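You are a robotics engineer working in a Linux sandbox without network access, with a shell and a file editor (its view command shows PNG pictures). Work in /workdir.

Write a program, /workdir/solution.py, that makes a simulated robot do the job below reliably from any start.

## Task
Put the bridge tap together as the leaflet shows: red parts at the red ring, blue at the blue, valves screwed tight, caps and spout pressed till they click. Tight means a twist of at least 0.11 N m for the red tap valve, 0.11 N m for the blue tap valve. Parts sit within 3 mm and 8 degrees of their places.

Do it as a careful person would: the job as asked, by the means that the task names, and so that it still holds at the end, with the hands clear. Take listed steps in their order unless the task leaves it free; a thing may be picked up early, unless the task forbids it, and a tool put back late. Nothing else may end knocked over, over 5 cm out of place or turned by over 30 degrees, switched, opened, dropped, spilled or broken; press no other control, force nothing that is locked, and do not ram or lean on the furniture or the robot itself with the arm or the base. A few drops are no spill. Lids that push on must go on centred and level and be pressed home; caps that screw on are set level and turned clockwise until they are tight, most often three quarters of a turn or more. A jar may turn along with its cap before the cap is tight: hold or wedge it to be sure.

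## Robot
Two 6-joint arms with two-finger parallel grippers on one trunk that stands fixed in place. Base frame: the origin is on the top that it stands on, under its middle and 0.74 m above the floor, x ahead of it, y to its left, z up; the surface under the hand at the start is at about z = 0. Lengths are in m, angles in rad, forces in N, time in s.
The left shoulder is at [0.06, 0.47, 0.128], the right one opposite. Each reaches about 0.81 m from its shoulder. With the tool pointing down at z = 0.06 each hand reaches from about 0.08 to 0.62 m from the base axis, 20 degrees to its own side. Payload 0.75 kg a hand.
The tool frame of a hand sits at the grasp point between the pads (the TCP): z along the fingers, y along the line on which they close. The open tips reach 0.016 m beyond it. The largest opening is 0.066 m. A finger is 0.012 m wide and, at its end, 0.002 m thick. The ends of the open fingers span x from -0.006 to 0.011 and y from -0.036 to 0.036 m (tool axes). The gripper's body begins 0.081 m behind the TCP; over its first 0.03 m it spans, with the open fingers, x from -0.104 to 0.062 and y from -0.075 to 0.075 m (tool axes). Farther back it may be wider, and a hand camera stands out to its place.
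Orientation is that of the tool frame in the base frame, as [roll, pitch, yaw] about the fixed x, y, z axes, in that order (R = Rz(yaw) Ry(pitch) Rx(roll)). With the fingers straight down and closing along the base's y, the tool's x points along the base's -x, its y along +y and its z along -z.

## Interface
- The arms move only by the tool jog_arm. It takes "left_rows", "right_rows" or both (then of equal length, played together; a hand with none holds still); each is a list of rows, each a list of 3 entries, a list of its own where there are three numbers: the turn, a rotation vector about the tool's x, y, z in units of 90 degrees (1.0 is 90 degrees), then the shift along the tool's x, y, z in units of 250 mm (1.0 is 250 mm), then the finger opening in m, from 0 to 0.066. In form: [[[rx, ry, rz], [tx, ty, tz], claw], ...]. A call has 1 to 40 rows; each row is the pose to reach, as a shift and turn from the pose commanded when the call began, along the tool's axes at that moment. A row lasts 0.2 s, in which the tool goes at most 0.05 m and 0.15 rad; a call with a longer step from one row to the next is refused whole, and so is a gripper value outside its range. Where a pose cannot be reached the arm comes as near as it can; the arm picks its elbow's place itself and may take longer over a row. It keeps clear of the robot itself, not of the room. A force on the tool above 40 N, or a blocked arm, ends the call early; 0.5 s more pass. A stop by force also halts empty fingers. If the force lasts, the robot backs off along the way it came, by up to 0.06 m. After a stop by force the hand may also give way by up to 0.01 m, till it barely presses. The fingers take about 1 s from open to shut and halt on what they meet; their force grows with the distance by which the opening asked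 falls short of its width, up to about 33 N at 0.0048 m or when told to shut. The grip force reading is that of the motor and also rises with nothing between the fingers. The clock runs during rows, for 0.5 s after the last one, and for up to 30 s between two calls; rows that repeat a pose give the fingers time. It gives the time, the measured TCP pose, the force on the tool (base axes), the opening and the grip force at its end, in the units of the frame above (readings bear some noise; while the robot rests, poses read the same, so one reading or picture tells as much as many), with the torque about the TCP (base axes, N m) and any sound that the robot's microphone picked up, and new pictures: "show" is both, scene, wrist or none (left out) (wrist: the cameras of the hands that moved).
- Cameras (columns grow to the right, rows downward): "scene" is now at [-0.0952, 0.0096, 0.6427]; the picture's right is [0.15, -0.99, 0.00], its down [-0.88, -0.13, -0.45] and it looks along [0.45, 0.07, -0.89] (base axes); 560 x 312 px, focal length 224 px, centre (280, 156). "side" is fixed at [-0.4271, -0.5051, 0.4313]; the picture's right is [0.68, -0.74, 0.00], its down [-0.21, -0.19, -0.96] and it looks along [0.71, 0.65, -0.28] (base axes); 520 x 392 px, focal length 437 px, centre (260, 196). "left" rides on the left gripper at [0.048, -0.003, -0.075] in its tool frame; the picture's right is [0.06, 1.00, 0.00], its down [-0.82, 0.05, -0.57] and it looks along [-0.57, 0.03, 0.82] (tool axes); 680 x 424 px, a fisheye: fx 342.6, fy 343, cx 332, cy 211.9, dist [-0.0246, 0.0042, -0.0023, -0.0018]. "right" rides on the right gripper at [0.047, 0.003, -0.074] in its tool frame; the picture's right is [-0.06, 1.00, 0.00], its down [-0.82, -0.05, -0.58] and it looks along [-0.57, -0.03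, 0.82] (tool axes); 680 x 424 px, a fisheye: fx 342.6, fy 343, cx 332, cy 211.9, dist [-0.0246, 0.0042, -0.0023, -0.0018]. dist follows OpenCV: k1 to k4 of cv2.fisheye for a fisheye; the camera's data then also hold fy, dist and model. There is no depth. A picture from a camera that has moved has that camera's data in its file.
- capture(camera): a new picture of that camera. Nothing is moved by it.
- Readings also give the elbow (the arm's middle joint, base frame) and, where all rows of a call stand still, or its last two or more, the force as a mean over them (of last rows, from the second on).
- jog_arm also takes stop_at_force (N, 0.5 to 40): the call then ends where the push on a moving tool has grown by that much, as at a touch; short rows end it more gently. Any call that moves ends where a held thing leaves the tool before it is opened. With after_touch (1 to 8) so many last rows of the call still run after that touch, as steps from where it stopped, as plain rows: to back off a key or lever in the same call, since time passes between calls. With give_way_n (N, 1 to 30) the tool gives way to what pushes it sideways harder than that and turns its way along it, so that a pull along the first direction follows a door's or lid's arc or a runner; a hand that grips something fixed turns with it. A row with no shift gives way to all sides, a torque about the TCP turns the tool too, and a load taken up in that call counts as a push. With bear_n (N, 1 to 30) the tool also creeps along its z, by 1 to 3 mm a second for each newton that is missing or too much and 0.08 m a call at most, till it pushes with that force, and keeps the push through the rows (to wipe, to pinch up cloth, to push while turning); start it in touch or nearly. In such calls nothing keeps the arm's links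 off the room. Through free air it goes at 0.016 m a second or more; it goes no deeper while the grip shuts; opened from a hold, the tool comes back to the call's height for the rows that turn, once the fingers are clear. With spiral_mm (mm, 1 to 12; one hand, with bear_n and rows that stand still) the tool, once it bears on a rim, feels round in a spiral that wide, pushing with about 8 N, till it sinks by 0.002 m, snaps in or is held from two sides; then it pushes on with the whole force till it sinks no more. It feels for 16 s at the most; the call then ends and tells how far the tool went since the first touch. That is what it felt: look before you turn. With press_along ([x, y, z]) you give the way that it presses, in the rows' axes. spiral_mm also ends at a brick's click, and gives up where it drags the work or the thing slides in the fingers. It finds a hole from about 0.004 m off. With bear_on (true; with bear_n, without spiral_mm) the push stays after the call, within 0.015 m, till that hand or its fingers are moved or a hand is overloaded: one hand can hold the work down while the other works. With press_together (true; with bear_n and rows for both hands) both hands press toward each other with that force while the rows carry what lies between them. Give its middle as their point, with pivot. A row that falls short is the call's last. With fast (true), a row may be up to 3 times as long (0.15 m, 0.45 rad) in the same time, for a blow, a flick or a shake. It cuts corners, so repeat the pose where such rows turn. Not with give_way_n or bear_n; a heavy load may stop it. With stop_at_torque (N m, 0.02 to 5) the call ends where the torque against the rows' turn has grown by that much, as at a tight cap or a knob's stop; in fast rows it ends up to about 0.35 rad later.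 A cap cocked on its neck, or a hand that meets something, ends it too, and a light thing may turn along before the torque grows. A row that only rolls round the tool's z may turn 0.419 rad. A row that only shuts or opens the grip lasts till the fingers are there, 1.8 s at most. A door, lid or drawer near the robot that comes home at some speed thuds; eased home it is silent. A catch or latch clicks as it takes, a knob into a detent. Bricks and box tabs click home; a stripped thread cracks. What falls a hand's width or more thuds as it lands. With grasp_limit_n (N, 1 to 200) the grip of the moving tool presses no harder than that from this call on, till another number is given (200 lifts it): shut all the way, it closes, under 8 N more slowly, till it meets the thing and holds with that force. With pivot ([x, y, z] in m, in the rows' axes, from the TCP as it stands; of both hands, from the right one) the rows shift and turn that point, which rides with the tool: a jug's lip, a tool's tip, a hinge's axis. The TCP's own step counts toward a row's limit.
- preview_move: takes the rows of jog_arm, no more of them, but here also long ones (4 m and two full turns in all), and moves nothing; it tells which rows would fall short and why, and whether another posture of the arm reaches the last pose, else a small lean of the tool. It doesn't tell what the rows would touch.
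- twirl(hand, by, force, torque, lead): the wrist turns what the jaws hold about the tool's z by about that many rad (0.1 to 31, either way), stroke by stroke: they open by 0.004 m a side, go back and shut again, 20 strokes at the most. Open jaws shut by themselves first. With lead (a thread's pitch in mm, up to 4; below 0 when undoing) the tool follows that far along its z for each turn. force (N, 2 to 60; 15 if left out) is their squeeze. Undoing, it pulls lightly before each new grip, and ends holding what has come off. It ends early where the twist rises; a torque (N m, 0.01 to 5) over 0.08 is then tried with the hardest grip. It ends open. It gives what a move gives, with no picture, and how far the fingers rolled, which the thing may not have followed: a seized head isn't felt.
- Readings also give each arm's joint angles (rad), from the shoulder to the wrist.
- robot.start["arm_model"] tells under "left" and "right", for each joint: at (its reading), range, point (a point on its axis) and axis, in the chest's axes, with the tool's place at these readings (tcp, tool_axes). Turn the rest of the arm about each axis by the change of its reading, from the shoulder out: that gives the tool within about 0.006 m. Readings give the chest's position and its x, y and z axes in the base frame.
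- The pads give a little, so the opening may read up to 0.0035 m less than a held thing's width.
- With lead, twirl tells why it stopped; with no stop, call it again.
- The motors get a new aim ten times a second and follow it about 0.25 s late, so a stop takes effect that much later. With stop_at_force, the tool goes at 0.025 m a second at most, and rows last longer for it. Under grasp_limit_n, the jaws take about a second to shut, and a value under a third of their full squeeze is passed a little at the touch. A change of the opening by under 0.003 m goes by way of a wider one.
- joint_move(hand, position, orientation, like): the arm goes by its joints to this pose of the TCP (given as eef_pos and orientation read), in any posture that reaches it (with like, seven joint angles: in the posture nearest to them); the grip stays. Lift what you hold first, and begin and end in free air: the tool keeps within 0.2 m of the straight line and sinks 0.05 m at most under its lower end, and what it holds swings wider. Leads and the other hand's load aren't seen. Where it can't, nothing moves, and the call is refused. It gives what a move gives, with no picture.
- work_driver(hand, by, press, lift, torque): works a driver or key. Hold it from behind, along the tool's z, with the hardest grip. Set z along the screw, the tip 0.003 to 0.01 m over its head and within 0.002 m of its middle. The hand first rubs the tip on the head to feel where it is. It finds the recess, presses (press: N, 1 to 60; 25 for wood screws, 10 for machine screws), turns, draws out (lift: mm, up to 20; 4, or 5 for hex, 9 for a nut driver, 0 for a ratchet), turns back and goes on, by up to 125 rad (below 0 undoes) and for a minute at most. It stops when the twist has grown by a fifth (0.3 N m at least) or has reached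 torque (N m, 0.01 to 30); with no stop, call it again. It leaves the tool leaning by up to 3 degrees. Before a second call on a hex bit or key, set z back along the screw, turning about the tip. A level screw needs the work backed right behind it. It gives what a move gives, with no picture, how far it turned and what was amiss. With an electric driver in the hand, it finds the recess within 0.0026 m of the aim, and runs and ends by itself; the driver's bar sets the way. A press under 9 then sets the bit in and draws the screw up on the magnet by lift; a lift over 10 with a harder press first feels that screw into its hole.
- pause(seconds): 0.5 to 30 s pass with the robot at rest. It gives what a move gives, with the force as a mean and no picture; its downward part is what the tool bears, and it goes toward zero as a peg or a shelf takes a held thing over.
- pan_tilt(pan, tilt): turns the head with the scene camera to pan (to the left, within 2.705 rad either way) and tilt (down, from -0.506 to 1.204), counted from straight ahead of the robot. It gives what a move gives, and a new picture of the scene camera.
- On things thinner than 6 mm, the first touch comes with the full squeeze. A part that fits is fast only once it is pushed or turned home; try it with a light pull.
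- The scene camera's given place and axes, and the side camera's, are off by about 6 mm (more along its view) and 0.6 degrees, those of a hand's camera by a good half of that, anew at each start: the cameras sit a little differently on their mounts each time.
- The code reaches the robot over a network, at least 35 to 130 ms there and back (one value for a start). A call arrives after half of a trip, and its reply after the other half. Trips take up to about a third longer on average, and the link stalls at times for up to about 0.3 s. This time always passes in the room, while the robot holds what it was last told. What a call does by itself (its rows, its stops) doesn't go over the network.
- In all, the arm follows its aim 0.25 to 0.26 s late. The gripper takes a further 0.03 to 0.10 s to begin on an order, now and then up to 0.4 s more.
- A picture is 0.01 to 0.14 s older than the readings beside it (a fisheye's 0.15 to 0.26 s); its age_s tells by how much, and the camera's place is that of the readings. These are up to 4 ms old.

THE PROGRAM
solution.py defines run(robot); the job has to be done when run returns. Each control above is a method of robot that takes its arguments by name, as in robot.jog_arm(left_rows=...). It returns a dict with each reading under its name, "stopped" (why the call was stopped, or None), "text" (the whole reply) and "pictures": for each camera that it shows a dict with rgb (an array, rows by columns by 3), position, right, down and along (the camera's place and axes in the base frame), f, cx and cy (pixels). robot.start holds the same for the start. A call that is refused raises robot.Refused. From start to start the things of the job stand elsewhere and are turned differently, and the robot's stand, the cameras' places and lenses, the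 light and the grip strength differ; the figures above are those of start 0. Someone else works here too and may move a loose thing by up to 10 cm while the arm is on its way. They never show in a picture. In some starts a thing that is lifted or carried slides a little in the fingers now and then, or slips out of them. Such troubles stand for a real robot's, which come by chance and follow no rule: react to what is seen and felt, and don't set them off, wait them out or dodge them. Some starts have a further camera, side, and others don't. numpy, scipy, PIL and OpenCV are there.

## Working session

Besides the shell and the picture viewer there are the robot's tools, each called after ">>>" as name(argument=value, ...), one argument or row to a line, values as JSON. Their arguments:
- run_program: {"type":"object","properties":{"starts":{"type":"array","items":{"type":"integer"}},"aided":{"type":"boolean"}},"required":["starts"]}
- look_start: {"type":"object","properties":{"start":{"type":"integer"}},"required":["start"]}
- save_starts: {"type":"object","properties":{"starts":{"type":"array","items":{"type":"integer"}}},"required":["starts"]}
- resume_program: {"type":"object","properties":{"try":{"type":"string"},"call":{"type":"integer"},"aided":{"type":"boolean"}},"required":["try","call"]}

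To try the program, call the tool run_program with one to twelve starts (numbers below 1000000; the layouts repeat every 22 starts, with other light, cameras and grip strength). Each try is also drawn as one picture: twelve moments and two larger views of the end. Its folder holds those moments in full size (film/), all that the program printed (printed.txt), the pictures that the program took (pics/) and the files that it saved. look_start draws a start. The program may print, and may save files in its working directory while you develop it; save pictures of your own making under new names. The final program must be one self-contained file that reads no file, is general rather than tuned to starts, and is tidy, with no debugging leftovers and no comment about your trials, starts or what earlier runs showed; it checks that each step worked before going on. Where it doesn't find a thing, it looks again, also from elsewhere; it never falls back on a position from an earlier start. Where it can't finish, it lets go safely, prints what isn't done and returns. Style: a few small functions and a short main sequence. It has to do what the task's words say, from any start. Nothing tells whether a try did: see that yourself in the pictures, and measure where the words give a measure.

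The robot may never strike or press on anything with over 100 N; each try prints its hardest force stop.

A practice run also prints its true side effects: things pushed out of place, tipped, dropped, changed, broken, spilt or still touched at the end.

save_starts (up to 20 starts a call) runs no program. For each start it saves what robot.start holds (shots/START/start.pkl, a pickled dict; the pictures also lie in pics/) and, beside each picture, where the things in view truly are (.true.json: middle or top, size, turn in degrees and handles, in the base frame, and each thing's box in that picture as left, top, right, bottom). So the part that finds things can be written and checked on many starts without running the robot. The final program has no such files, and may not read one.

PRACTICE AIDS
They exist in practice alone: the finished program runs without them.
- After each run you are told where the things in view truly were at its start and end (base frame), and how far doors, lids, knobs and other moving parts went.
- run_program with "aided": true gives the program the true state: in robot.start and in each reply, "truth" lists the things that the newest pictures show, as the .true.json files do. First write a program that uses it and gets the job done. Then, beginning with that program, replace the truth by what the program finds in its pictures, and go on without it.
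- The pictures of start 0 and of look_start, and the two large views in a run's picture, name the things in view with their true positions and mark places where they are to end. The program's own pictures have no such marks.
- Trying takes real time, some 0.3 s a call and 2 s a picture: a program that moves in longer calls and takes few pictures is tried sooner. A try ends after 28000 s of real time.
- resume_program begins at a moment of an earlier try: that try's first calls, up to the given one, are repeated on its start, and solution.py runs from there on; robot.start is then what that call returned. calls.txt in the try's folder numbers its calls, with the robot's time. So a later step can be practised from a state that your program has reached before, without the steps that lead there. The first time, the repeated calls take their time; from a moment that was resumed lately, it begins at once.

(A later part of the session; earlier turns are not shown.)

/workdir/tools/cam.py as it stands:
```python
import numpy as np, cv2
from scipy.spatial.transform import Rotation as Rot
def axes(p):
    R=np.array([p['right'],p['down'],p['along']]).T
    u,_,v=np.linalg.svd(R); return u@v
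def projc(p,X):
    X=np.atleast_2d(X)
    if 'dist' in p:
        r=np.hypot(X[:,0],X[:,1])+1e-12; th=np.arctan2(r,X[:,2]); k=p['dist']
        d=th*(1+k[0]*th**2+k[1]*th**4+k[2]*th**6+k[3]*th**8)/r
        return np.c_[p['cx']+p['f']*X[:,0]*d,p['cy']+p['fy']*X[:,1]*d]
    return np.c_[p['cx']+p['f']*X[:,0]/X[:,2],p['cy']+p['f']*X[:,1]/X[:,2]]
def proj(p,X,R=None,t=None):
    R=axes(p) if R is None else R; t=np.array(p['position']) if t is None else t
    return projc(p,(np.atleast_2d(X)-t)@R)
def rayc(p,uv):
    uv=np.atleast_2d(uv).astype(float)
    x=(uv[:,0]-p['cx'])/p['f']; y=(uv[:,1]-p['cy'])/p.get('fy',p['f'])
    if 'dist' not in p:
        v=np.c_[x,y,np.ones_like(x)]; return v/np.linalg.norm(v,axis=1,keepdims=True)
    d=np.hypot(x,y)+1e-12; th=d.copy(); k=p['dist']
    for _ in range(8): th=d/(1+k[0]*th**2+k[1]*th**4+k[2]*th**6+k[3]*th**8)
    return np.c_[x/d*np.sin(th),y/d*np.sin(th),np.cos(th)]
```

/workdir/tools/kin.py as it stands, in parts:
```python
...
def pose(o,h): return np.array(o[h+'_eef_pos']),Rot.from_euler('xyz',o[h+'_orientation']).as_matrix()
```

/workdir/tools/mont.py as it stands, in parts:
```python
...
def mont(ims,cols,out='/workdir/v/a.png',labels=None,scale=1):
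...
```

>>> run_program(
  starts=[0,22,1,3],
  aided=true,
)

```text
start 0: the program ran to its end; ended at 93 s after 80 calls; force stops 0; side effects: none; picture: runs/005_start0/film.png
truly, at the start (base frame, m): bridge tap body middle [0.146, 0.053, 0.047], turned -87.0 degrees; valve shroud middle [0.224, 0.405, 0.022], turned -171.0 degrees; cross head middle [0.395, 0.165, 0.01], turned -121.0 degrees; valve shroud middle [0.309, 0.101, 0.013], turned 78.0 degrees; cross head middle [0.239, 0.546, 0.01], turned 67.0 degrees; red tap valve middle [0.463, 0.338, 0.05], turned 130.0 degrees; red index cap middle [0.273, -0.093, 0.008], turned 113.0 degrees; blue tap valve middle [0.324, 0.258, 0.05], turned 72.0 degrees; blue index cap middle [0.346, -0.204, 0.017], turned 106.0 degrees; swan neck spout middle [0.325, -0.292, 0.102], turned -87.0 degrees; bridge tap parts board middle [0.325, 0.375, 0.021], turned -90.0 degrees; bridge tap parts board middle [0.281, -0.254, 0.05], turned -87.0 degrees; bridge tap leaflet middle [0.607, 0.0, 0.133], turned -90.0 degrees
truly, at the end (base frame, m): bridge tap body middle [0.146, 0.053, 0.047], turned -87.0 degrees; valve shroud middle [0.224, 0.405, 0.022], turned -171.0 degrees; cross head middle [0.395, 0.165, 0.01], turned -121.0 degrees; valve shroud middle [0.309, 0.101, 0.013], turned 78.0 degrees; cross head middle [0.239, 0.546, 0.01], turned 67.0 degrees; red tap valve middle [0.463, 0.338, 0.05], turned 130.0 degrees; red index cap middle [0.273, -0.093, 0.008], turned 113.0 degrees; blue tap valve middle [0.324, 0.258, 0.05], turned 72.0 degrees; blue index cap middle [0.346, -0.204, 0.017], turned 106.0 degrees; swan neck spout middle [0.325, -0.292, 0.102], turned -87.0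 degrees; bridge tap parts board middle [0.325, 0.375, 0.021], turned -90.0 degrees; brown spares box left lid wing middle [0.439, -0.609, 0.002], turned to 0.0 degrees (shut 90.0, open 0.0); bridge tap parts board middle [0.281, -0.254, 0.05], turned -87.0 degrees; brown spares box left back ear middle [0.425, -0.708, 0.002], turned to 0.0 degrees (shut 90.0, open 0.0); brown spares box tuck flap middle [0.56, -0.518, 0.002], turned to -0.0 degrees (shut 90.0, open 0.0); brown spares box lid middle [0.56, -0.611, 0.002], turned to -0.0 degrees (shut 90.0, open 0.0)
truly, parts that move: brown spares box left lid wing turns from 90 (shut) to 0 (open) degrees: 0 at the start, 0 to 0 on the way, 0 at the end; brown spares box left back ear turns from 90 (shut) to 0 (open) degrees: 0 at the start, 0 to 0 on the way, 0 at the end; brown spares box tuck flap turns from 90 (shut) to 0 (open) degrees: -0 at the start, -0 to -0 on the way, -0 at the end; brown spares box lid turns from 90 (shut) to 0 (open) degrees: -0 at the start, -0 to -0 on the way, -0 at the end
.33] F [-2.9, -14.4, -4.7] T [0.28, -0.14, 0.04] w 0.0659 0.1 None
53 right t 64.0 cmd [ 0.1492 -0.0065  0.1997] err mm [ -0.6221  -0.062  -19.995 ] deg [-2.55  0.44 -0.01] F [0.7, 2.6, -5.9] T [0.27, -0.06, 0.03] w 0.0659 0.1 None
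55 right t 67.1 cmd [0.1613 0.0066 0.1975] err mm [ -1.1784  -1.6748 -13.8048] deg [-2.02  0.25 -0.03] F [-1.3, -3.4, -3.7] T [-0.34, -0.03, 0.02] w 0.0659 0.1 None
57 right t 69.2 cmd [ 0.1385 -0.0118  0.1802] err mm [  0.9713  -0.0209 -14.8037] deg [-2.01  0.38 -0.34] F [2.0, 18.4, 3.3] T [-0.29, 0.11, -0.05] w 0.0659 0.1 None
59 right t 71.4 cmd [ 0.1531 -0.0211  0.1513] err mm [  0.0009  -0.6218 -12.6505] deg [-1.82  0.35 -0.22] F [2.0, 14.8, 0.6] T [-0.08, -0.01, -0.01] w 0.0659 0.1 None
61 right t 73.5 cmd [0.1507 0.0606 0.1443] err mm [-1.6588 -1.3355 -7.4359] deg [-1.04 -0.01  0.02] F [-4.4, -21.4, -5.3] T [0.28, -0.2, -0.05] w 0.0659 0.1 None
63 right t 75.7 cmd [0.1476 0.0173 0.186 ] err mm [  0.7712   1.7166 -16.755 ] deg [-2.08  0.39 -0.32] F [3.8, 20.8, 4.1] T [-0.26, 0.15, -0.04] w 0.0659 0.1 None
65 right t 78.8 cmd [0.14   0.0371 0.1676] err mm [-0.9936 -1.9458 -7.2213] deg [-1.18  0.25  0.3 ] F [-3.0, -14.0, -2.6] T [-0.03, -0.1, 0.0] w 0.0659 0.0 None
67 right t 82.2 cmd [0.1637 0.0139 0.1901] err mm [ -1.4842  -0.0236 -19.2993] deg [-2.32  0.68  0.3 ] F [-0.2, -0.8, -5.9] T [0.29, 0.05, 0.01] w 0.0659 0.1 None
69 right t 83.5 cmd [ 0.1609 -0.0166  0.1654] err mm [ -0.1674  -0.8524 -13.8577] deg [-2.24  0.72 -0.18] F [3.8, 16.7, 2.7] T [-0.29, 0.14, -0.02] w 0.0659 0.0 None
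71 right t 84.9 cmd [0.1591 0.0358 0.1593] err mm [ 0.3067 -4.5292 -7.6372] deg [-0.83  0.08 -0.23] F [-3.5, -17.3, -4.1] T [0.28, -0.14, -0.01] w 0.0659 0.0 None
73 right t 86.3 cmd [0.1417 0.0739 0.1468] err mm [-1.4891 -2.7069 -8.1568] deg [-1.09  0.36  0.06] F [-2.3, -24.4, -6.3] T [0.3, 0.04, 0.03] w 0.0659 0.1 None
75 right t 88.0 cmd [0.1619 0.0044 0.1822] err mm [  0.0344   0.6091 -16.5271] deg [-2.3   0.46 -0.2 ] F [4.7, 20.0, 3.2] T [-0.24, -0.05, -0.02] w 0.0659 0.1 None
77 right t 89.3 cmd [0.1455 0.0241 0.1984] err mm [-1.4832 -0.8228 -8.1391] deg [-0.93  0.19  0.1 ] F [-3.0, -19.9, -8.0] T [0.34, 0.03, 0.02] w 0.0659 0.0 None
79 right t 90.6 cmd [ 0.1284 -0.0747  0.26  ] err mm [  0.3134   5.0017 -10.8   ] deg [-1.3   0.55 -0.11] F [2.8, 14.0, 5.3] T [0.25, 0.05, 0.01] w 0.0659 0.1 None
80 right t 93.2 cmd [ 0.3 -0.5  0.3] err mm [ 3.6  0.4 -3.3] deg [0.09 0.92 0.09] F [9.3, -0.7, 5.6] T [-0.11, -0.29, -0.03] w 0.0659 0.0 None

start 22: the program ran to its end; ended at 88 s after 80 calls; force stops 0; side effects: none; picture: runs/005_start22/film.png
truly, at the start (base frame, m): bridge tap body middle [0.146, 0.053, 0.047], turned -87.0 degrees; valve shroud middle [0.224, 0.405, 0.022], turned -171.0 degrees; cross head middle [0.395, 0.165, 0.01], turned -121.0 degrees; valve shroud middle [0.309, 0.101, 0.013], turned 78.0 degrees; cross head middle [0.239, 0.546, 0.01], turned 67.0 degrees; red tap valve middle [0.463, 0.338, 0.05], turned 130.0 degrees; red index cap middle [0.273, -0.093, 0.008], turned 113.0 degrees; blue tap valve middle [0.324, 0.258, 0.05], turned 72.0 degrees; blue index cap middle [0.346, -0.204, 0.017], turned 106.0 degrees; swan neck spout middle [0.325, -0.292, 0.102], turned -87.0 degrees; bridge tap leaflet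 middle [0.607, 0.0, 0.133], turned -90.0 degrees; bridge tap parts board middle [0.281, -0.254, 0.05], turned -87.0 degrees; bridge tap parts board middle [0.325, 0.375, 0.021], turned -90.0 degrees
truly, at the end (base frame, m): bridge tap body middle [0.146, 0.053, 0.047], turned -87.0 degrees; valve shroud middle [0.224, 0.405, 0.022], turned -171.0 degrees; cross head middle [0.395, 0.165, 0.01], turned -121.0 degrees; valve shroud middle [0.309, 0.101, 0.013], turned 78.0 degrees; cross head middle [0.239, 0.546, 0.01], turned 67.0 degrees; red tap valve middle [0.463, 0.338, 0.05], turned 130.0 degrees; red index cap middle [0.273, -0.093, 0.008], turned 113.0 degrees; blue tap valve middle [0.324, 0.258, 0.05], turned 72.0 degrees; blue index cap middle [0.346, -0.204, 0.017], turned 106.0 degrees; swan neck spout middle [0.325, -0.292, 0.102], turned -87.0 degrees; bridge tap parts board middle [0.325, 0.375, 0.021], turned -90.0 degrees; brown spares box left lid wing middle [0.439, -0.609, 0.002], turned to 0.0 degrees (shut 90.0, open 0.0); bridge tap parts board middle [0.281, -0.254, 0.05], turned -87.0 degrees; brown spares box left back ear middle [0.425, -0.708, 0.002], turned to 0.0 degrees (shut 90.0, open 0.0); brown spares box tuck flap middle [0.56, -0.518, 0.002], turned to -0.0 degrees (shut 90.0, open 0.0); brown spares box lid middle [0.56, -0.611, 0.002], turned to -0.0 degrees (shut 90.0, open 0.0)
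truly, parts that move: brown spares box left lid wing turns from 90 (shut) to 0 (open) degrees: 0 at the start, 0 to 0 on the way, 0 at the end; brown spares box left back ear turns from 90 (shut) to 0 (open) degrees: 0 at the start, 0 to 0 on the way, 0 at the end; brown spares box tuck flap turns from 90 (shut) to 0 (open) degrees: -0 at the start, -0 to -0 on the way, -0 at the end; brown spares box lid turns from 90 (shut) to 0 (open) degrees: -0 at the start, -0 to -0 on the way, -0 at the end
8] deg [-0.82  0.11  0.21] F [-3.0, -15.8, -4.0] T [0.29, -0.04, 0.06] w 0.066 0.1 None
53 right t 60.5 cmd [ 0.1492 -0.0065  0.1997] err mm [ -1.7221   0.238  -20.395 ] deg [-2.33  0.33 -0.17] F [0.4, 6.2, -3.5] T [0.16, 0.06, -0.02] w 0.066 0.0 None
55 right t 63.5 cmd [0.1613 0.0066 0.1975] err mm [ -0.8784  -1.0748 -13.7048] deg [-2.05  0.14 -0.1 ] F [-0.2, 1.3, -0.9] T [-0.35, -0.03, 0.0] w 0.066 0.2 None
57 right t 65.5 cmd [ 0.1385 -0.0118  0.1802] err mm [ -0.2287   0.9791 -15.4037] deg [-2.01  0.38 -0.22] F [2.5, 18.7, 3.3] T [-0.31, 0.13, -0.07] w 0.066 0.1 None
59 right t 67.5 cmd [ 0.1531 -0.0211  0.1513] err mm [  0.1009  -0.4218 -12.9505] deg [-1.84  0.29 -0.33] F [2.4, 15.9, 2.4] T [-0.33, -0.06, -0.01] w 0.066 0.0 None
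61 right t 69.5 cmd [0.1507 0.0606 0.1443] err mm [-1.2588 -1.1355 -9.0359] deg [-0.88  0.05 -0.04] F [-4.0, -21.9, -6.7] T [0.3, -0.12, -0.06] w 0.066 0.1 None
63 right t 71.5 cmd [0.1476 0.0173 0.186 ] err mm [  0.6712   0.5166 -17.155 ] deg [-1.83  0.37 -0.3 ] F [3.3, 20.3, 2.6] T [-0.23, 0.11, -0.03] w 0.066 0.1 None
65 right t 74.5 cmd [0.14   0.0371 0.1676] err mm [-0.7936 -2.1458 -8.6213] deg [-1.34  0.13  0.19] F [-3.1, -19.7, -6.2] T [0.28, -0.18, -0.02] w 0.066 0.1 None
67 right t 77.8 cmd [0.1637 0.0139 0.1901] err mm [ -2.1842  -0.2236 -21.5993] deg [-2.62  0.63  0.53] F [-1.0, -0.1, -6.0] T [0.31, 0.03, 0.05] w 0.066 0.1 None
69 right t 79.0 cmd [ 0.1609 -0.0166  0.1654] err mm [  1.2326   0.3476 -14.7577] deg [-1.92  0.59 -0.3 ] F [3.3, 17.5, 2.0] T [-0.27, 0.12, -0.05] w 0.066 0.0 None
71 right t 80.2 cmd [0.1591 0.0358 0.1593] err mm [ 1.0067 -3.9292 -7.3372] deg [-1.01  0.05 -0.17] F [-3.2, -17.6, -4.9] T [0.32, -0.14, 0.04] w 0.066 0.0 None
73 right t 81.4 cmd [0.1417 0.0739 0.1468] err mm [-0.1891 -3.4069 -7.8568] deg [-1.24  0.15 -0.05] F [-1.9, -24.0, -7.1] T [0.28, 0.08, 0.02] w 0.066 0.1 None
75 right t 82.8 cmd [0.1619 0.0044 0.1822] err mm [  1.6344  -0.5909 -15.4271] deg [-2.03  0.11 -0.09] F [5.3, 18.9, 3.3] T [-0.33, -0.01, 0.03] w 0.066 0.0 None
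77 right t 83.9 cmd [0.1455 0.0241 0.1984] err mm [-0.9832 -3.5228 -6.4391] deg [-0.81  0.22  0.39] F [-2.6, -19.3, -7.4] T [0.31, 0.02, 0.0] w 0.066 0.1 None
79 right t 85.1 cmd [ 0.1284 -0.0747  0.26  ] err mm [ 1.1134  2.8017 -8.9   ] deg [-1.12  0.58 -0.17] F [2.9, 13.1, 4.9] T [0.36, 0.0, 0.03] w 0.066 0.0 None
80 right t 87.5 cmd [ 0.3 -0.5  0.3] err mm [ 3.2  0.2 -3.4] deg [0.09 0.92 0.02] F [8.9, -0.3, 5.3] T [-0.08, -0.33, -0.05] w 0.066 0.0 None

start 1: the program ran to its end; ended at 94 s after 80 calls; force stops 0; side effects: none; picture: runs/005_start1/film.png
truly, at the start (base frame, m): bridge tap body middle [0.284, -0.045, 0.047], turned -171.0 degrees; valve shroud middle [0.19, 0.162, 0.022], turned 102.0 degrees; cross head middle [0.143, 0.286, 0.01], turned 166.0 degrees; valve shroud middle [0.314, 0.445, 0.013], turned 138.0 degrees; cross head middle [0.486, 0.315, 0.011], turned 35.0 degrees; red tap valve middle [0.329, 0.217, 0.05], turned -141.0 degrees; red index cap middle [0.291, -0.3, 0.017], turned -66.0 degrees; blue tap valve middle [0.331, 0.158, 0.05], turned -176.0 degrees; blue index cap middle [0.422, -0.313, 0.017], turned -176.0 degrees; swan neck spout middle [0.332, -0.372, 0.102], turned -102.0 degrees; bridge tap parts board middle [0.325, 0.275, 0.021], turned -90.0 degrees; bridge tap parts board middle [0.299, -0.324, 0.05], turned -102.0 degrees; bridge tap leaflet middle [0.623, -0.093, 0.133], turned -88.0 degrees
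truly, at the end (base frame, m): bridge tap body middle [0.284, -0.045, 0.047], turned -171.0 degrees; valve shroud middle [0.19, 0.162, 0.022], turned 102.0 degrees; cross head middle [0.143, 0.286, 0.01], turned 166.0 degrees; valve shroud middle [0.314, 0.445, 0.013], turned 138.0 degrees; cross head middle [0.486, 0.315, 0.011], turned 35.0 degrees; red tap valve middle [0.329, 0.217, 0.05], turned -141.0 degrees; red index cap middle [0.291, -0.3, 0.017], turned -66.0 degrees; blue tap valve middle [0.331, 0.158, 0.05], turned -176.0 degrees; blue index cap middle [0.422, -0.313, 0.017], turned -176.0 degrees; swan neck spout middle [0.332, -0.372, 0.102], turned -102.0 degrees; bridge tap parts board middle [0.299, -0.324, 0.05], turned -102.0 degrees; bridge tap parts board middle [0.325, 0.275, 0.021], turned -90.0 degrees; brown spares box left lid wing middle [0.439, -0.709, 0.002], turned to 0.0 degrees (shut 90.0, open 0.0); brown spares box tuck flap middle [0.56, -0.618, 0.002], turned to -0.0 degrees (shut 90.0, open 0.0); folded green t-shirt middle [0.373, 0.84, 0.031], turned -179.0 degrees; brown spares box left back ear middle [0.425, -0.808, 0.002], turned to 0.0 degrees (shut 90.0, open 0.0)
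truly, parts that move: brown spares box left lid wing turns from 90 (shut) to 0 (open) degrees: 0 at the start, 0 to 0 on the way, 0 at the end; brown spares box tuck flap turns from 90 (shut) to 0 (open) degrees: -0 at the start, -0 to -0 on the way, -0 at the end; brown spares box left back ear turns from 90 (shut) to 0 (open) degrees: 0 at the start, 0 to 0 on the way, 0 at the end; brown spares box lid turns from 90 (shut) to 0 (open) degrees: -0 at the start, -0 to -0 on the way, -0 at the end
[-0.24, 0.21, 0.0] w 0.0661 0.2 None
53 right t 63.6 cmd [ 0.2547 -0.0309  0.1652] err mm [-2.4287 -1.875  -6.778 ] deg [-1.17  0.48 -0.19] F [-5.3, -11.8, -3.6] T [0.21, -0.24, 0.01] w 0.0661 0.0 None
55 right t 66.6 cmd [ 0.3392 -0.0472  0.1739] err mm [-2.4627 -1.5186 -7.8453] deg [-0.82  0.63 -0.17] F [-7.6, -11.5, -3.3] T [-0.03, 0.06, -0.03] w 0.0661 0.0 None
57 right t 68.8 cmd [ 0.3679 -0.0221  0.1474] err mm [-1.3619 -2.5925 -8.5223] deg [-1.    0.56 -0.27] F [-8.4, -12.6, -2.9] T [-0.23, 0.03, -0.01] w 0.0661 0.0 None
59 right t 71.2 cmd [ 0.2812 -0.035   0.1907] err mm [ -0.608    3.467  -17.6086] deg [-1.42  1.05 -0.11] F [6.1, 14.6, 1.8] T [0.31, -0.05, -0.01] w 0.0661 0.1 None
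61 right t 73.6 cmd [ 0.2328 -0.0642  0.1889] err mm [  1.7208   2.5747 -14.7649] deg [-1.76  0.34 -0.49] F [6.7, 15.2, 2.1] T [0.22, -0.23, -0.03] w 0.0661 0.1 None
63 right t 75.9 cmd [ 0.2339 -0.0592  0.1757] err mm [  0.9034  -0.1124 -13.9333] deg [-2.06  0.74 -0.07] F [5.4, 11.8, 2.0] T [-0.22, 0.0, -0.03] w 0.0661 0.0 None
65 right t 79.3 cmd [ 0.2595 -0.0426  0.1408] err mm [-0.4095 -2.1816 -6.9435] deg [-1.05  0.72  0.18] F [-4.0, -10.1, -3.0] T [0.13, 0.02, 0.02] w 0.0661 0.0 None
67 right t 82.7 cmd [ 0.2847 -0.0246  0.1544] err mm [-1.0093 -2.0009 -8.0705] deg [-1.12  0.36  0.12] F [-2.9, -6.0, -0.3] T [-0.24, 0.02, 0.02] w 0.0661 0.0 None
69 right t 84.1 cmd [ 0.2171 -0.0574  0.1579] err mm [  2.271   -1.1928 -12.4104] deg [-1.73  0.67 -0.1 ] F [5.6, 13.6, 1.9] T [-0.3, 0.0, 0.0] w 0.0661 0.2 None
71 right t 85.9 cmd [ 0.3479 -0.0272  0.1623] err mm [ 0.8938 -2.0851 -8.3345] deg [-0.89  0.61 -0.02] F [-10.5, -17.4, -5.0] T [0.28, -0.03, 0.08] w 0.0661 0.1 None
73 right t 87.1 cmd [ 0.3122 -0.0293  0.1773] err mm [  2.2626   1.2281 -18.2545] deg [-1.7   0.69  0.23] F [11.4, 20.6, 2.9] T [0.22, -0.26, -0.05] w 0.0661 0.1 None
75 right t 88.7 cmd [ 0.2312 -0.0555  0.1596] err mm [  0.6979   0.2928 -13.9109] deg [-1.91  0.87 -0.26] F [6.4, 15.1, 0.6] T [-0.29, 0.03, -0.02] w 0.0661 0.0 None
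77 right t 90.3 cmd [ 0.3268 -0.0183  0.141 ] err mm [ -0.6429  -3.4646 -10.5512] deg [-0.84  0.79  0.09] F [-9.1, -14.8, -4.2] T [0.28, -0.02, 0.01] w 0.0661 0.0 None
79 right t 91.9 cmd [ 0.2735 -0.1087  0.26  ] err mm [  4.8257   3.8683 -13.8   ] deg [-1.45  0.36 -0.14] F [7.6, 12.0, 4.5] T [0.15, -0.22, -0.03] w 0.0661 0.0 None
80 right t 94.1 cmd [ 0.3 -0.5  0.3] err mm [ 2.7  0.1 -3.7] deg [-0.09  0.92  0.21] F [8.1, -0.9, 4.3] T [-0.08, -0.27, -0.04] w 0.0661 0.0 None

start 3: the program ran to its end; ended at 86 s after 80 calls; force stops 0; side effects: none; picture: runs/005_start3/film.png
truly, at the start (base frame, m): bridge tap body middle [0.274, 0.048, 0.047], turned -2.0 degrees; valve shroud middle [0.411, 0.17, 0.013], turned 93.0 degrees; cross head middle [0.332, 0.358, 0.019], turned -30.0 degrees; valve shroud middle [0.299, 0.179, 0.013], turned 154.0 degrees; cross head middle [0.137, 0.203, 0.01], turned 50.0 degrees; red tap valve middle [0.501, 0.413, 0.041], turned 144.0 degrees; red index cap middle [0.168, -0.145, 0.017], turned -165.0 degrees; blue tap valve middle [0.372, 0.276, 0.053], turned -99.0 degrees; blue index cap middle [0.467, -0.109, 0.008], turned 167.0 degrees; swan neck spout middle [0.292, -0.262, 0.102], turned -84.0 degrees; bridge tap parts board middle [0.325, 0.375, 0.021], turned -90.0 degrees; bridge tap parts board middle [0.246, -0.227, 0.05], turned -84.0 degrees; bridge tap leaflet middle [0.623, 0.064, 0.133], turned -93.0 degrees
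truly, at the end (base frame, m): bridge tap body middle [0.274, 0.048, 0.047], turned -2.0 degrees; valve shroud middle [0.411, 0.17, 0.013], turned 93.0 degrees; cross head middle [0.332, 0.358, 0.019], turned -30.0 degrees; valve shroud middle [0.299, 0.179, 0.013], turned 154.0 degrees; cross head middle [0.137, 0.203, 0.01], turned 50.0 degrees; red tap valve middle [0.501, 0.413, 0.041], turned 144.0 degrees; red index cap middle [0.168, -0.145, 0.017], turned -165.0 degrees; blue tap valve middle [0.372, 0.276, 0.053], turned -99.0 degrees; blue index cap middle [0.467, -0.109, 0.008], turned 167.0 degrees; swan neck spout middle [0.292, -0.262, 0.102], turned -84.0 degrees; bridge tap parts board middle [0.325, 0.375, 0.021], turned -90.0 degrees; brown spares box left lid wing middle [0.439, -0.609, 0.002], turned to 0.0 degrees (shut 90.0, open 0.0); brown spares box left back ear middle [0.425, -0.708, 0.002], turned to 0.0 degrees (shut 90.0, open 0.0); brown spares box tuck flap middle [0.56, -0.518, 0.002], turned to -0.0 degrees (shut 90.0, open 0.0); bridge tap parts board middle [0.246, -0.227, 0.05], turned -84.0 degrees; brown spares box lid middle [0.56, -0.611, 0.002], turned to -0.0 degrees (shut 90.0, open 0.0)
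truly, parts that move: brown spares box left lid wing turns from 90 (shut) to 0 (open) degrees: 0 at the start, 0 to 0 on the way, 0 at the end; brown spares box left back ear turns from 90 (shut) to 0 (open) degrees: 0 at the start, 0 to 0 on the way, 0 at the end; brown spares box tuck flap turns from 90 (shut) to 0 (open) degrees: -0 at the start, -0 to -0 on the way, -0 at the end; brown spares box lid turns from 90 (shut) to 0 (open) degrees: -0 at the start, -0 to -0 on the way, -0 at the end
] deg [-2.23  0.8   0.23] F [8.7, 23.3, 3.2] T [-0.33, 0.03, 0.04] w 0.0661 0.0 None
53 right t 59.8 cmd [0.2439 0.0572 0.1517] err mm [ 0.2836 -2.1518 -8.429 ] deg [-1.17  0.43 -0.26] F [-8.4, -22.2, -6.7] T [0.23, -0.22, -0.07] w 0.0661 0.1 None
55 right t 62.8 cmd [0.2875 0.0367 0.1445] err mm [ -2.0561   0.3465 -15.608 ] deg [-1.6   0.71  0.14] F [7.9, 19.2, 5.0] T [-0.22, 0.23, 0.03] w 0.0661 0.1 None
57 right t 64.8 cmd [0.2777 0.0316 0.1925] err mm [ -0.1502   2.5954 -22.9137] deg [-2.15  0.95 -0.15] F [7.4, 18.2, 0.4] T [0.24, -0.23, -0.03] w 0.0661 0.1 None
59 right t 67.0 cmd [0.2051 0.0377 0.1983] err mm [  0.8439  -0.1923 -18.7979] deg [-2.07  0.63 -0.43] F [-1.4, -5.0, -6.5] T [0.25, -0.22, -0.08] w 0.0661 0.1 None
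61 right t 69.0 cmd [0.2046 0.0471 0.1857] err mm [ 0.1997 -1.2999 -7.8318] deg [-1.12  0.35 -0.22] F [-2.2, -8.5, -1.8] T [-0.14, 0.17, -0.01] w 0.0661 0.1 None
63 right t 71.1 cmd [0.2362 0.055  0.1559] err mm [-0.7824 -0.176  -8.4812] deg [-1.09  0.22 -0.1 ] F [-1.8, -4.2, -0.5] T [0.1, -0.1, -0.01] w 0.0661 0.2 None
65 right t 74.1 cmd [0.2042 0.0512 0.1499] err mm [  1.4439  -1.0166 -21.1439] deg [-2.25  0.75  0.1 ] F [6.4, 25.1, 3.0] T [-0.3, 0.12, -0.01] w 0.0661 0.1 None
67 right t 77.1 cmd [0.2087 0.0671 0.1684] err mm [-1.0813 -1.6362 -8.8571] deg [-1.25  0.02  0.29] F [-2.2, -9.6, -1.3] T [-0.28, -0.04, 0.0] w 0.0661 0.1 None
69 right t 78.3 cmd [0.2269 0.0301 0.151 ] err mm [ -1.14    -0.5437 -19.9706] deg [-2.15  0.84  0.17] F [7.7, 26.0, 2.5] T [-0.24, 0.19, 0.04] w 0.0661 0.1 None
71 right t 79.3 cmd [0.2178 0.0548 0.1626] err mm [-2.0659 -3.0064 -8.2478] deg [-1.28  0.62  0.08] F [-5.9, -22.2, -5.8] T [0.04, 0.16, 0.04] w 0.0661 0.0 None
73 right t 80.4 cmd [0.2434 0.0487 0.1683] err mm [  0.845   -0.3659 -16.448 ] deg [-1.77  0.67 -0.04] F [2.9, 8.3, 1.2] T [-0.09, 0.05, 0.02] w 0.0661 0.0 None
75 right t 81.4 cmd [0.2471 0.0404 0.1652] err mm [  0.5207   0.1435 -20.7951] deg [-2.43  0.63 -0.1 ] F [9.6, 25.3, 3.4] T [-0.33, 0.02, -0.06] w 0.0661 0.1 None
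77 right t 82.6 cmd [0.3182 0.0284 0.1417] err mm [ 0.4982 -3.4451 -8.269 ] deg [-1.06  0.73 -0.31] F [-11.3, -22.0, -6.3] T [0.36, -0.05, 0.05] w 0.0661 0.2 None
79 right t 84.2 cmd [ 0.2666 -0.0712  0.26  ] err mm [  0.9386   5.1439 -14.4   ] deg [-1.2   0.66 -0.19] F [8.0, 17.7, 6.7] T [0.18, -0.2, -0.09] w 0.0661 0.1 None
80 right t 86.3 cmd [ 0.3 -0.5  0.3] err mm [ 3.4  1.  -3.4] deg [0.03 0.57 0.03] F [8.6, 0.3, 5.7] T [-0.03, -0.33, -0.03] w 0.0661 0.0 None
```

```bash
cd /workdir; cat > tools/a3.py <<'E'
import sys,pickle; sys.path.insert(0,'/workdir/tools')
from cam import *; from mont import *
def circle(c,r,n=40):
    a=np.linspace(0,2*np.pi,n,endpoint=False); return np.c_[c[0]+r*np.cos(a),c[1]+r*np.sin(a),np.full(n,c[2])]
def rect(a,b,z,n=20):
    t=np.linspace(-1,1,n); o=np.ones(n); return np.c_[np.r_[a*t,a*o,-a*t,-a*o],np.r_[-b*o,b*t,b*o,-b*t],np.full(4*n,z)]
M=np.vstack([circle([x,0,z],r) for x,z in((-.075,.085),(0,.094),(.075,.085)) for r in(.009,.018)]+[rect(.135,.08,.03)])
ims=[]
for s in (0,1,3):
    L=pickle.load(open(f'runs/005_start{s}/log.pkl','rb')); b=[t for t in L[0][2]['truth'] if 'body' in t['name']][0]
    P=[list(o['pictures'].values())[0] for n,k,o in L if n=='capture']
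    for p in [P[0],P[3],P[18],P[26]]:
        im=np.ascontiguousarray(p['rgb'][...,::-1])
        for u in proj(p,Rot.from_euler('z',b['yaw'],degrees=True).apply(M)+[*b['centre'][:2],0]): cv2.circle(im,tuple(u.round().astype(int)),1,(0,255,0),-1)
        ims.append(im)
mont(ims,4,scale=0.7)
E
python3 tools/a3.py
```

```text
(no output)
```

View /workdir/v/a.png

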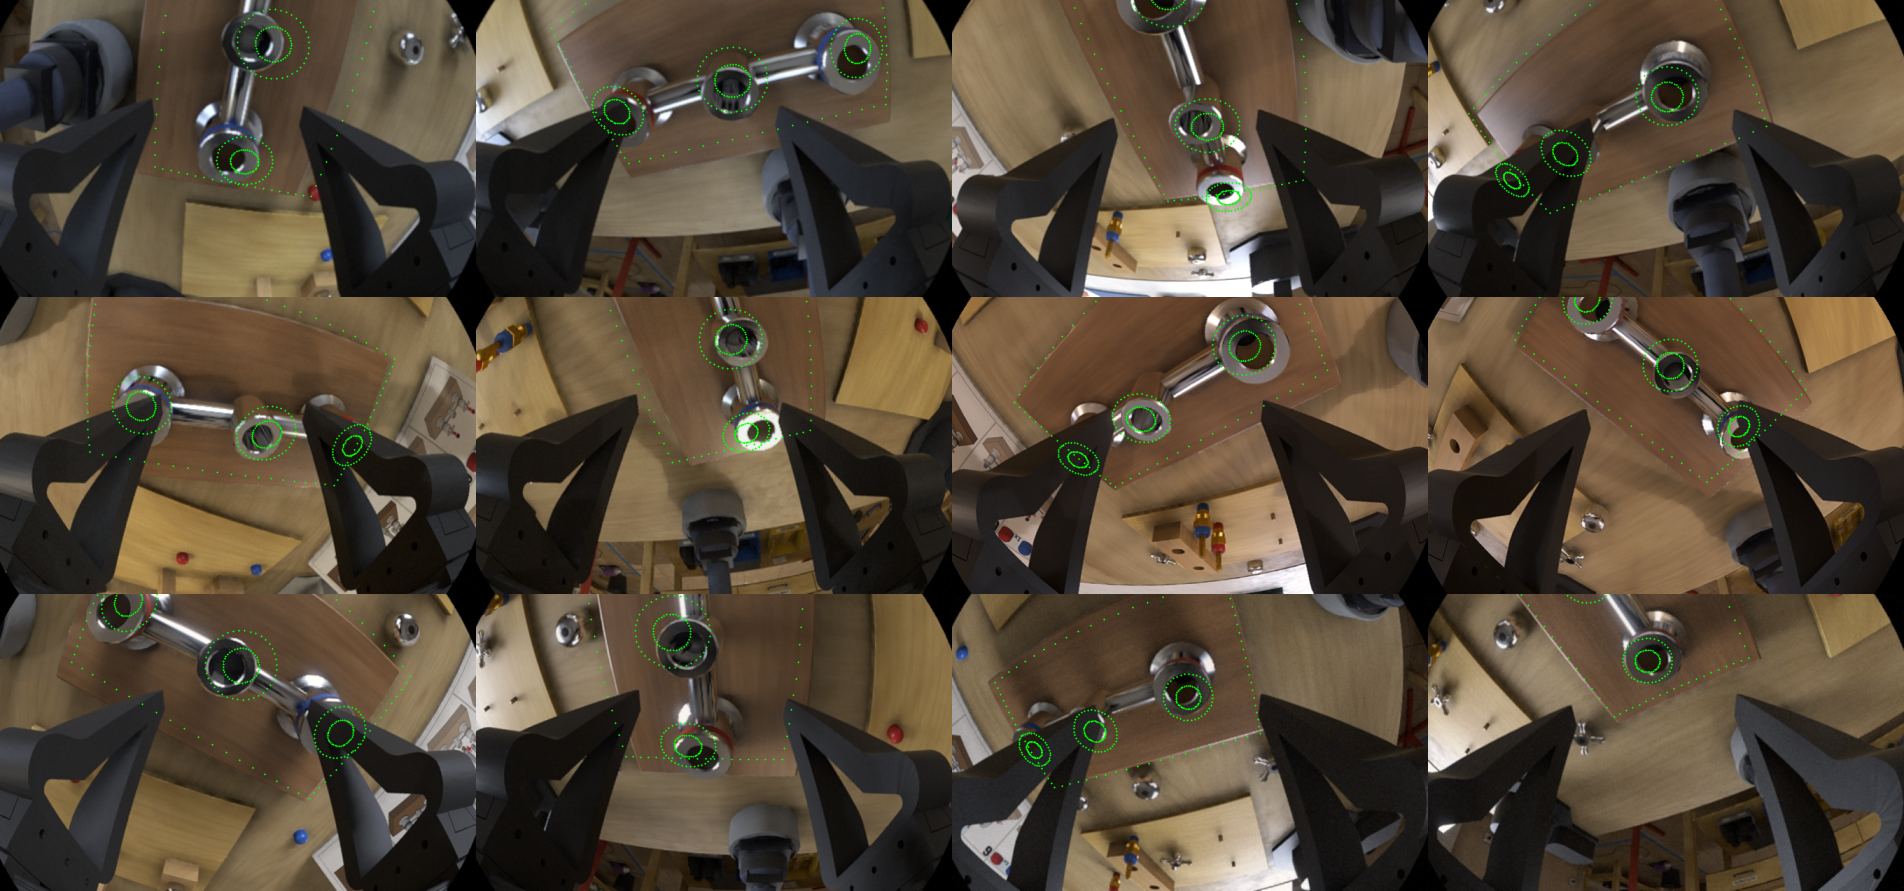

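```bash
cd /workdir; cat > tools/fit.py <<'E'
import numpy as np, cv2
from scipy.spatial.transform import Rotation as Rot
from cam import *
def turn(v): return Rot.from_rotvec(v).as_matrix()
def segs(P): return np.stack([P[:-1],P[1:]],1)
def ring(c,r,n=36,a0=0,a1=2*np.pi):
    a=np.linspace(a0,a1,n+1); r=r/np.cos((a[1]-a[0])/2)
    return segs(np.c_[c[0]+r*np.cos(a),c[1]+r*np.sin(a),np.full(n+1,c[2])])
def line(a,b,n): return segs(np.linspace(a,b,n+1))
def rect(a,b,z,n=20):
    C=np.array([[-a,-b,z],[a,-b,z],[a,b,z],[-a,b,z],[-a,-b,z]]); return np.vstack([line(C[i],C[i+1],n) for i in range(4)])
def sample(im,uv,mode=cv2.INTER_LINEAR):
    uv=np.asarray(uv,np.float32); sh=uv.shape[:-1]; u=uv.reshape(-1,uv.shape[-2],2)
    return cv2.remap(im,u,None,mode).reshape(sh+im.shape[2:])
class Shot:
    def __init__(s,p,mask=None):
        s.p=p; s.R=axes(p); s.t=np.array(p['position']); s.rgb=p['rgb']
        f=p['rgb'].astype(np.float32); f=f/np.median(f[:150,100:580].mean(2))
        l=np.log(cv2.GaussianBlur(f,(0,0),0.7).mean(2)+0.5)
        c=np.log(cv2.GaussianBlur(f,(0,0),1.2)+0.25)
        s.F=np.dstack([l*1.5,(c[...,0]-c[...,1])*4,(c[...,1]-c[...,2])*3])
        s.gx=cv2.Sobel(s.F,-1,1,0,scale=1/8); s.gy=cv2.Sobel(s.F,-1,0,1,scale=1/8)
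        m=np.zeros(f.shape[:2],np.float32); cv2.circle(m,(332,212),345,1,-1); m[:3]=m[-3:]=0; m[:,:3]=m[:,-3:]=0
        if mask is None:
            cv2.fillPoly(m,[np.array([[0,215],[95,200],[225,125],[250,170],[190,424],[0,424]]),np.array([[680,215],[560,200],[425,130],[410,180],[480,424],[680,424]])],0)
        else: m*=mask
        s.free=m; s.maps={}
    def edges(s,blur):
        if 0 not in s.maps:
            xx,xy,yy=(s.gx**2).sum(2),(s.gx*s.gy).sum(2),(s.gy**2).sum(2)
            e=xx+yy; w=s.free/(e+0.05**2)
            s.maps[0]=np.dstack([(xx-yy)*w,2*xy*w])
        if blur not in s.maps: s.maps[blur]=cv2.GaussianBlur(s.maps[0],(0,0),blur)
        return s.maps[blur]
def linear(s,fn,x,sig):
    uv=lambda x: projc(s.p,fn(x).reshape(-1,3)).reshape(-1,2,2)
    u=uv(x); d=u[:,1]-u[:,0]; d/=np.linalg.norm(d,axis=1,keepdims=True)+1e-9; m=u.mean(1)
    J=np.stack([(uv(x+e*1e-2).mean(1)-m)*1e2 for e in np.diag(sig)],-1)
    return m,np.c_[d[:,1],-d[:,0]],J
def search(s,fn,x0,sig,blurs=(8,8,4,4,4,2,2,2,1,1),N=1500):
    rng=np.random.default_rng(0); z=np.zeros(len(x0)); el=None
    for b in blurs:
        m,n,J=linear(s,fn,x0+z*sig,sig)
        if el is None: Z=rng.normal(size=(N*2,len(z)))
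        else:
            i=rng.integers(len(el),size=(3,N)); Z=np.vstack([el,el[i[0]]+0.5*(el[i[1]]-el[i[2]])*rng.uniform(0,1.5,(N,1))+rng.normal(size=(N,len(z)))*0.01*b])
        uv=m+((Z-z)@J.reshape(-1,len(z)).T).reshape(len(Z),-1,2)
        o=np.c_[n[:,0]**2-n[:,1]**2,2*n[:,0]*n[:,1]].astype(np.float32)
        sc=sample(s.edges(b),uv).reshape(len(Z),-1)@o.ravel()/len(m)
        sc=sc*np.exp(-0.01*(Z**2).sum(1))
        k=np.argsort(-sc)[:N//20]; el=Z[k]; z=el[0]
    return x0+z*sig,sc[k[0]]
def measure(s,m,n,reach):
    o=np.arange(-reach,reach+.01,.25); uv=m[:,None]+n[:,None]*o[None,:,None]
    g=sample(s.gx,uv,cv2.INTER_CUBIC)*n[:,0,None,None]+sample(s.gy,uv,cv2.INTER_CUBIC)*n[:,1,None,None]
    e=np.linalg.norm(g,axis=2); peak=np.zeros_like(e); peak[:,1:-1]=(e[:,1:-1]>e[:,:-2])&(e[:,1:-1]>=e[:,2:])
    q=peak*e**2/(e**2+0.04**2)*sample(s.free,uv); j=(q*np.sqrt(e)*np.exp(-(o/reach)**2)).argmax(1)
    return o[j],q[np.arange(len(j)),j]
def refine(s,fn,x,x0,sig,reaches=(4,3,2,2)):
    for reach in reaches:
        m,n,J=linear(s,fn,x,sig); A=np.einsum('ni,nip->np',n,J); d,q=measure(s,m,n,reach); z=np.zeros(len(x))
        for _ in range(8):
            w=q/(1+((d-A@z)/(reach/3))**2); H=A.T@(A*w[:,None])/4+np.eye(len(x))
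            z=np.linalg.solve(H,A.T@(w*d)/4-(x-x0)/sig)
        x=x+z*sig
    vis=sample(s.free,m[None])[0].sum()
    return x,w.sum()/max(vis,1),np.linalg.inv(H)*np.outer(sig,sig)
def draw(s,S,im=None,k=1,col=(0,255,0)):
    if im is None: im=cv2.resize(np.ascontiguousarray(s.rgb[...,::-1]),None,fx=k,fy=k,interpolation=cv2.INTER_CUBIC)
    for u in projc(s.p,S.mean(1)): cv2.circle(im,tuple(((u+.5)*k-.5).round().astype(int)),1 if k>1 else 1,col,-1)
    return im
E
cat > tools/a4.py <<'E'
import sys,pickle,time; sys.path.insert(0,'/workdir/tools')
from fit import *; from mont import *; from kin import *
np.set_printoptions(precision=2,suppress=True,linewidth=170)
# half spacing, post z, post outer r, post inner r, centre z, outer, inner, block z, flange r
G=np.array([.075,.09,.0175,.0105,.094,.015,.009,.03,.027,.135,.08])
def body(G):
    S=[rect(G[9],G[10],G[7],30)]
    for x in(-G[0],G[0]): S+=[ring([x,0,G[1]],G[2]),ring([x,0,G[1]],G[3],24),ring([x,0,G[7]+0.002],G[8],24)]
    return np.vstack(S+[ring([0,0,G[4]],G[5]),ring([0,0,G[4]],G[6],24)])
def load(s):
    L=pickle.load(open(f'runs/005_start{s}/log.pkl','rb')); b=[t for t in L[0][2]['truth'] if 'body' in t['name']][0]
    return b,[(k['camera'],o['pictures'][k['camera']],L[i-1][2]) for i,(n,k,o) in enumerate(L) if n=='capture'],L[0][2]
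def mk(sh,b,tcp,G):
    W=body(G)@turn([0,0,np.radians(b['yaw'])]).T+[*b['centre'][:2],0]
    return lambda x:((W-tcp-x[3:6])@turn(x[:3])+tcp-sh.t)@sh.R
sig=np.array([.04,.04,.04,.005,.005,.005])
if __name__=='__main__':
    b,V,_=load(0); b1,V1,_=load(3)
    V=[(b,)+v for v in V[::2]]+[(b1,)+v for v in V1[::3]]
    for it in range(3):
        D=[]; ims=[]
        for b,h,p,o in V:
            sh=Shot(p); tcp=pose(o,h)[0]; fn=mk(sh,b,tcp,G)
            x,sc=search(sh,fn,np.zeros(6),sig); x,q,C=refine(sh,fn,x,np.zeros(6),sig)
            sg=np.r_[sig,np.array([1,2,1,1,.001,1,1,2,1,.001,1])*1e-3]
            f2=lambda y:mk(sh,b,tcp,y[6:])(y[:6]); y,q2,C=refine(sh,f2,np.r_[x,G],np.r_[np.zeros(6),G],sg,(6,5,4,3,2,2))
            D.append(np.r_[q,q2,y[6:]*1e3]); ims.append(draw(sh,fn(x)))
        D=np.array(D); k=D[:,1]>np.median(D[:,1]); G=np.median(D[k,2:],0)/1e3; print(D[:,:2].mean(0),G*1e3,D[k,2:].std(0))
    mont(ims[::3][:9],3,scale=0.95)
E
time python3 tools/a4.py
```

```text
[0.37 0.49] [ 74.04  88.04  18.41  10.06  94.    15.48   9.02  32.13  26.78 135.    80.5 ] [0.41 0.94 0.3  0.34 0.   0.42 0.17 0.86 0.32 0.   0.47]
[0.44 0.54] [ 73.39  86.9   18.65   9.99  94.    15.62   9.02  33.56  26.87 135.    80.4 ] [0.28 0.74 0.49 0.18 0.   0.29 0.19 0.48 0.35 0.   0.4 ]
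[0.48 0.56] [ 73.03  86.28  19.37  10.    94.    15.69   9.02  34.38  26.86 135.    80.21] [0.36 0.65 0.52 0.17 0.   0.32 0.19 0.69 0.41 0.   0.34]
real	0m27.508s
user	0m50.840s
sys	0m0.997s
```

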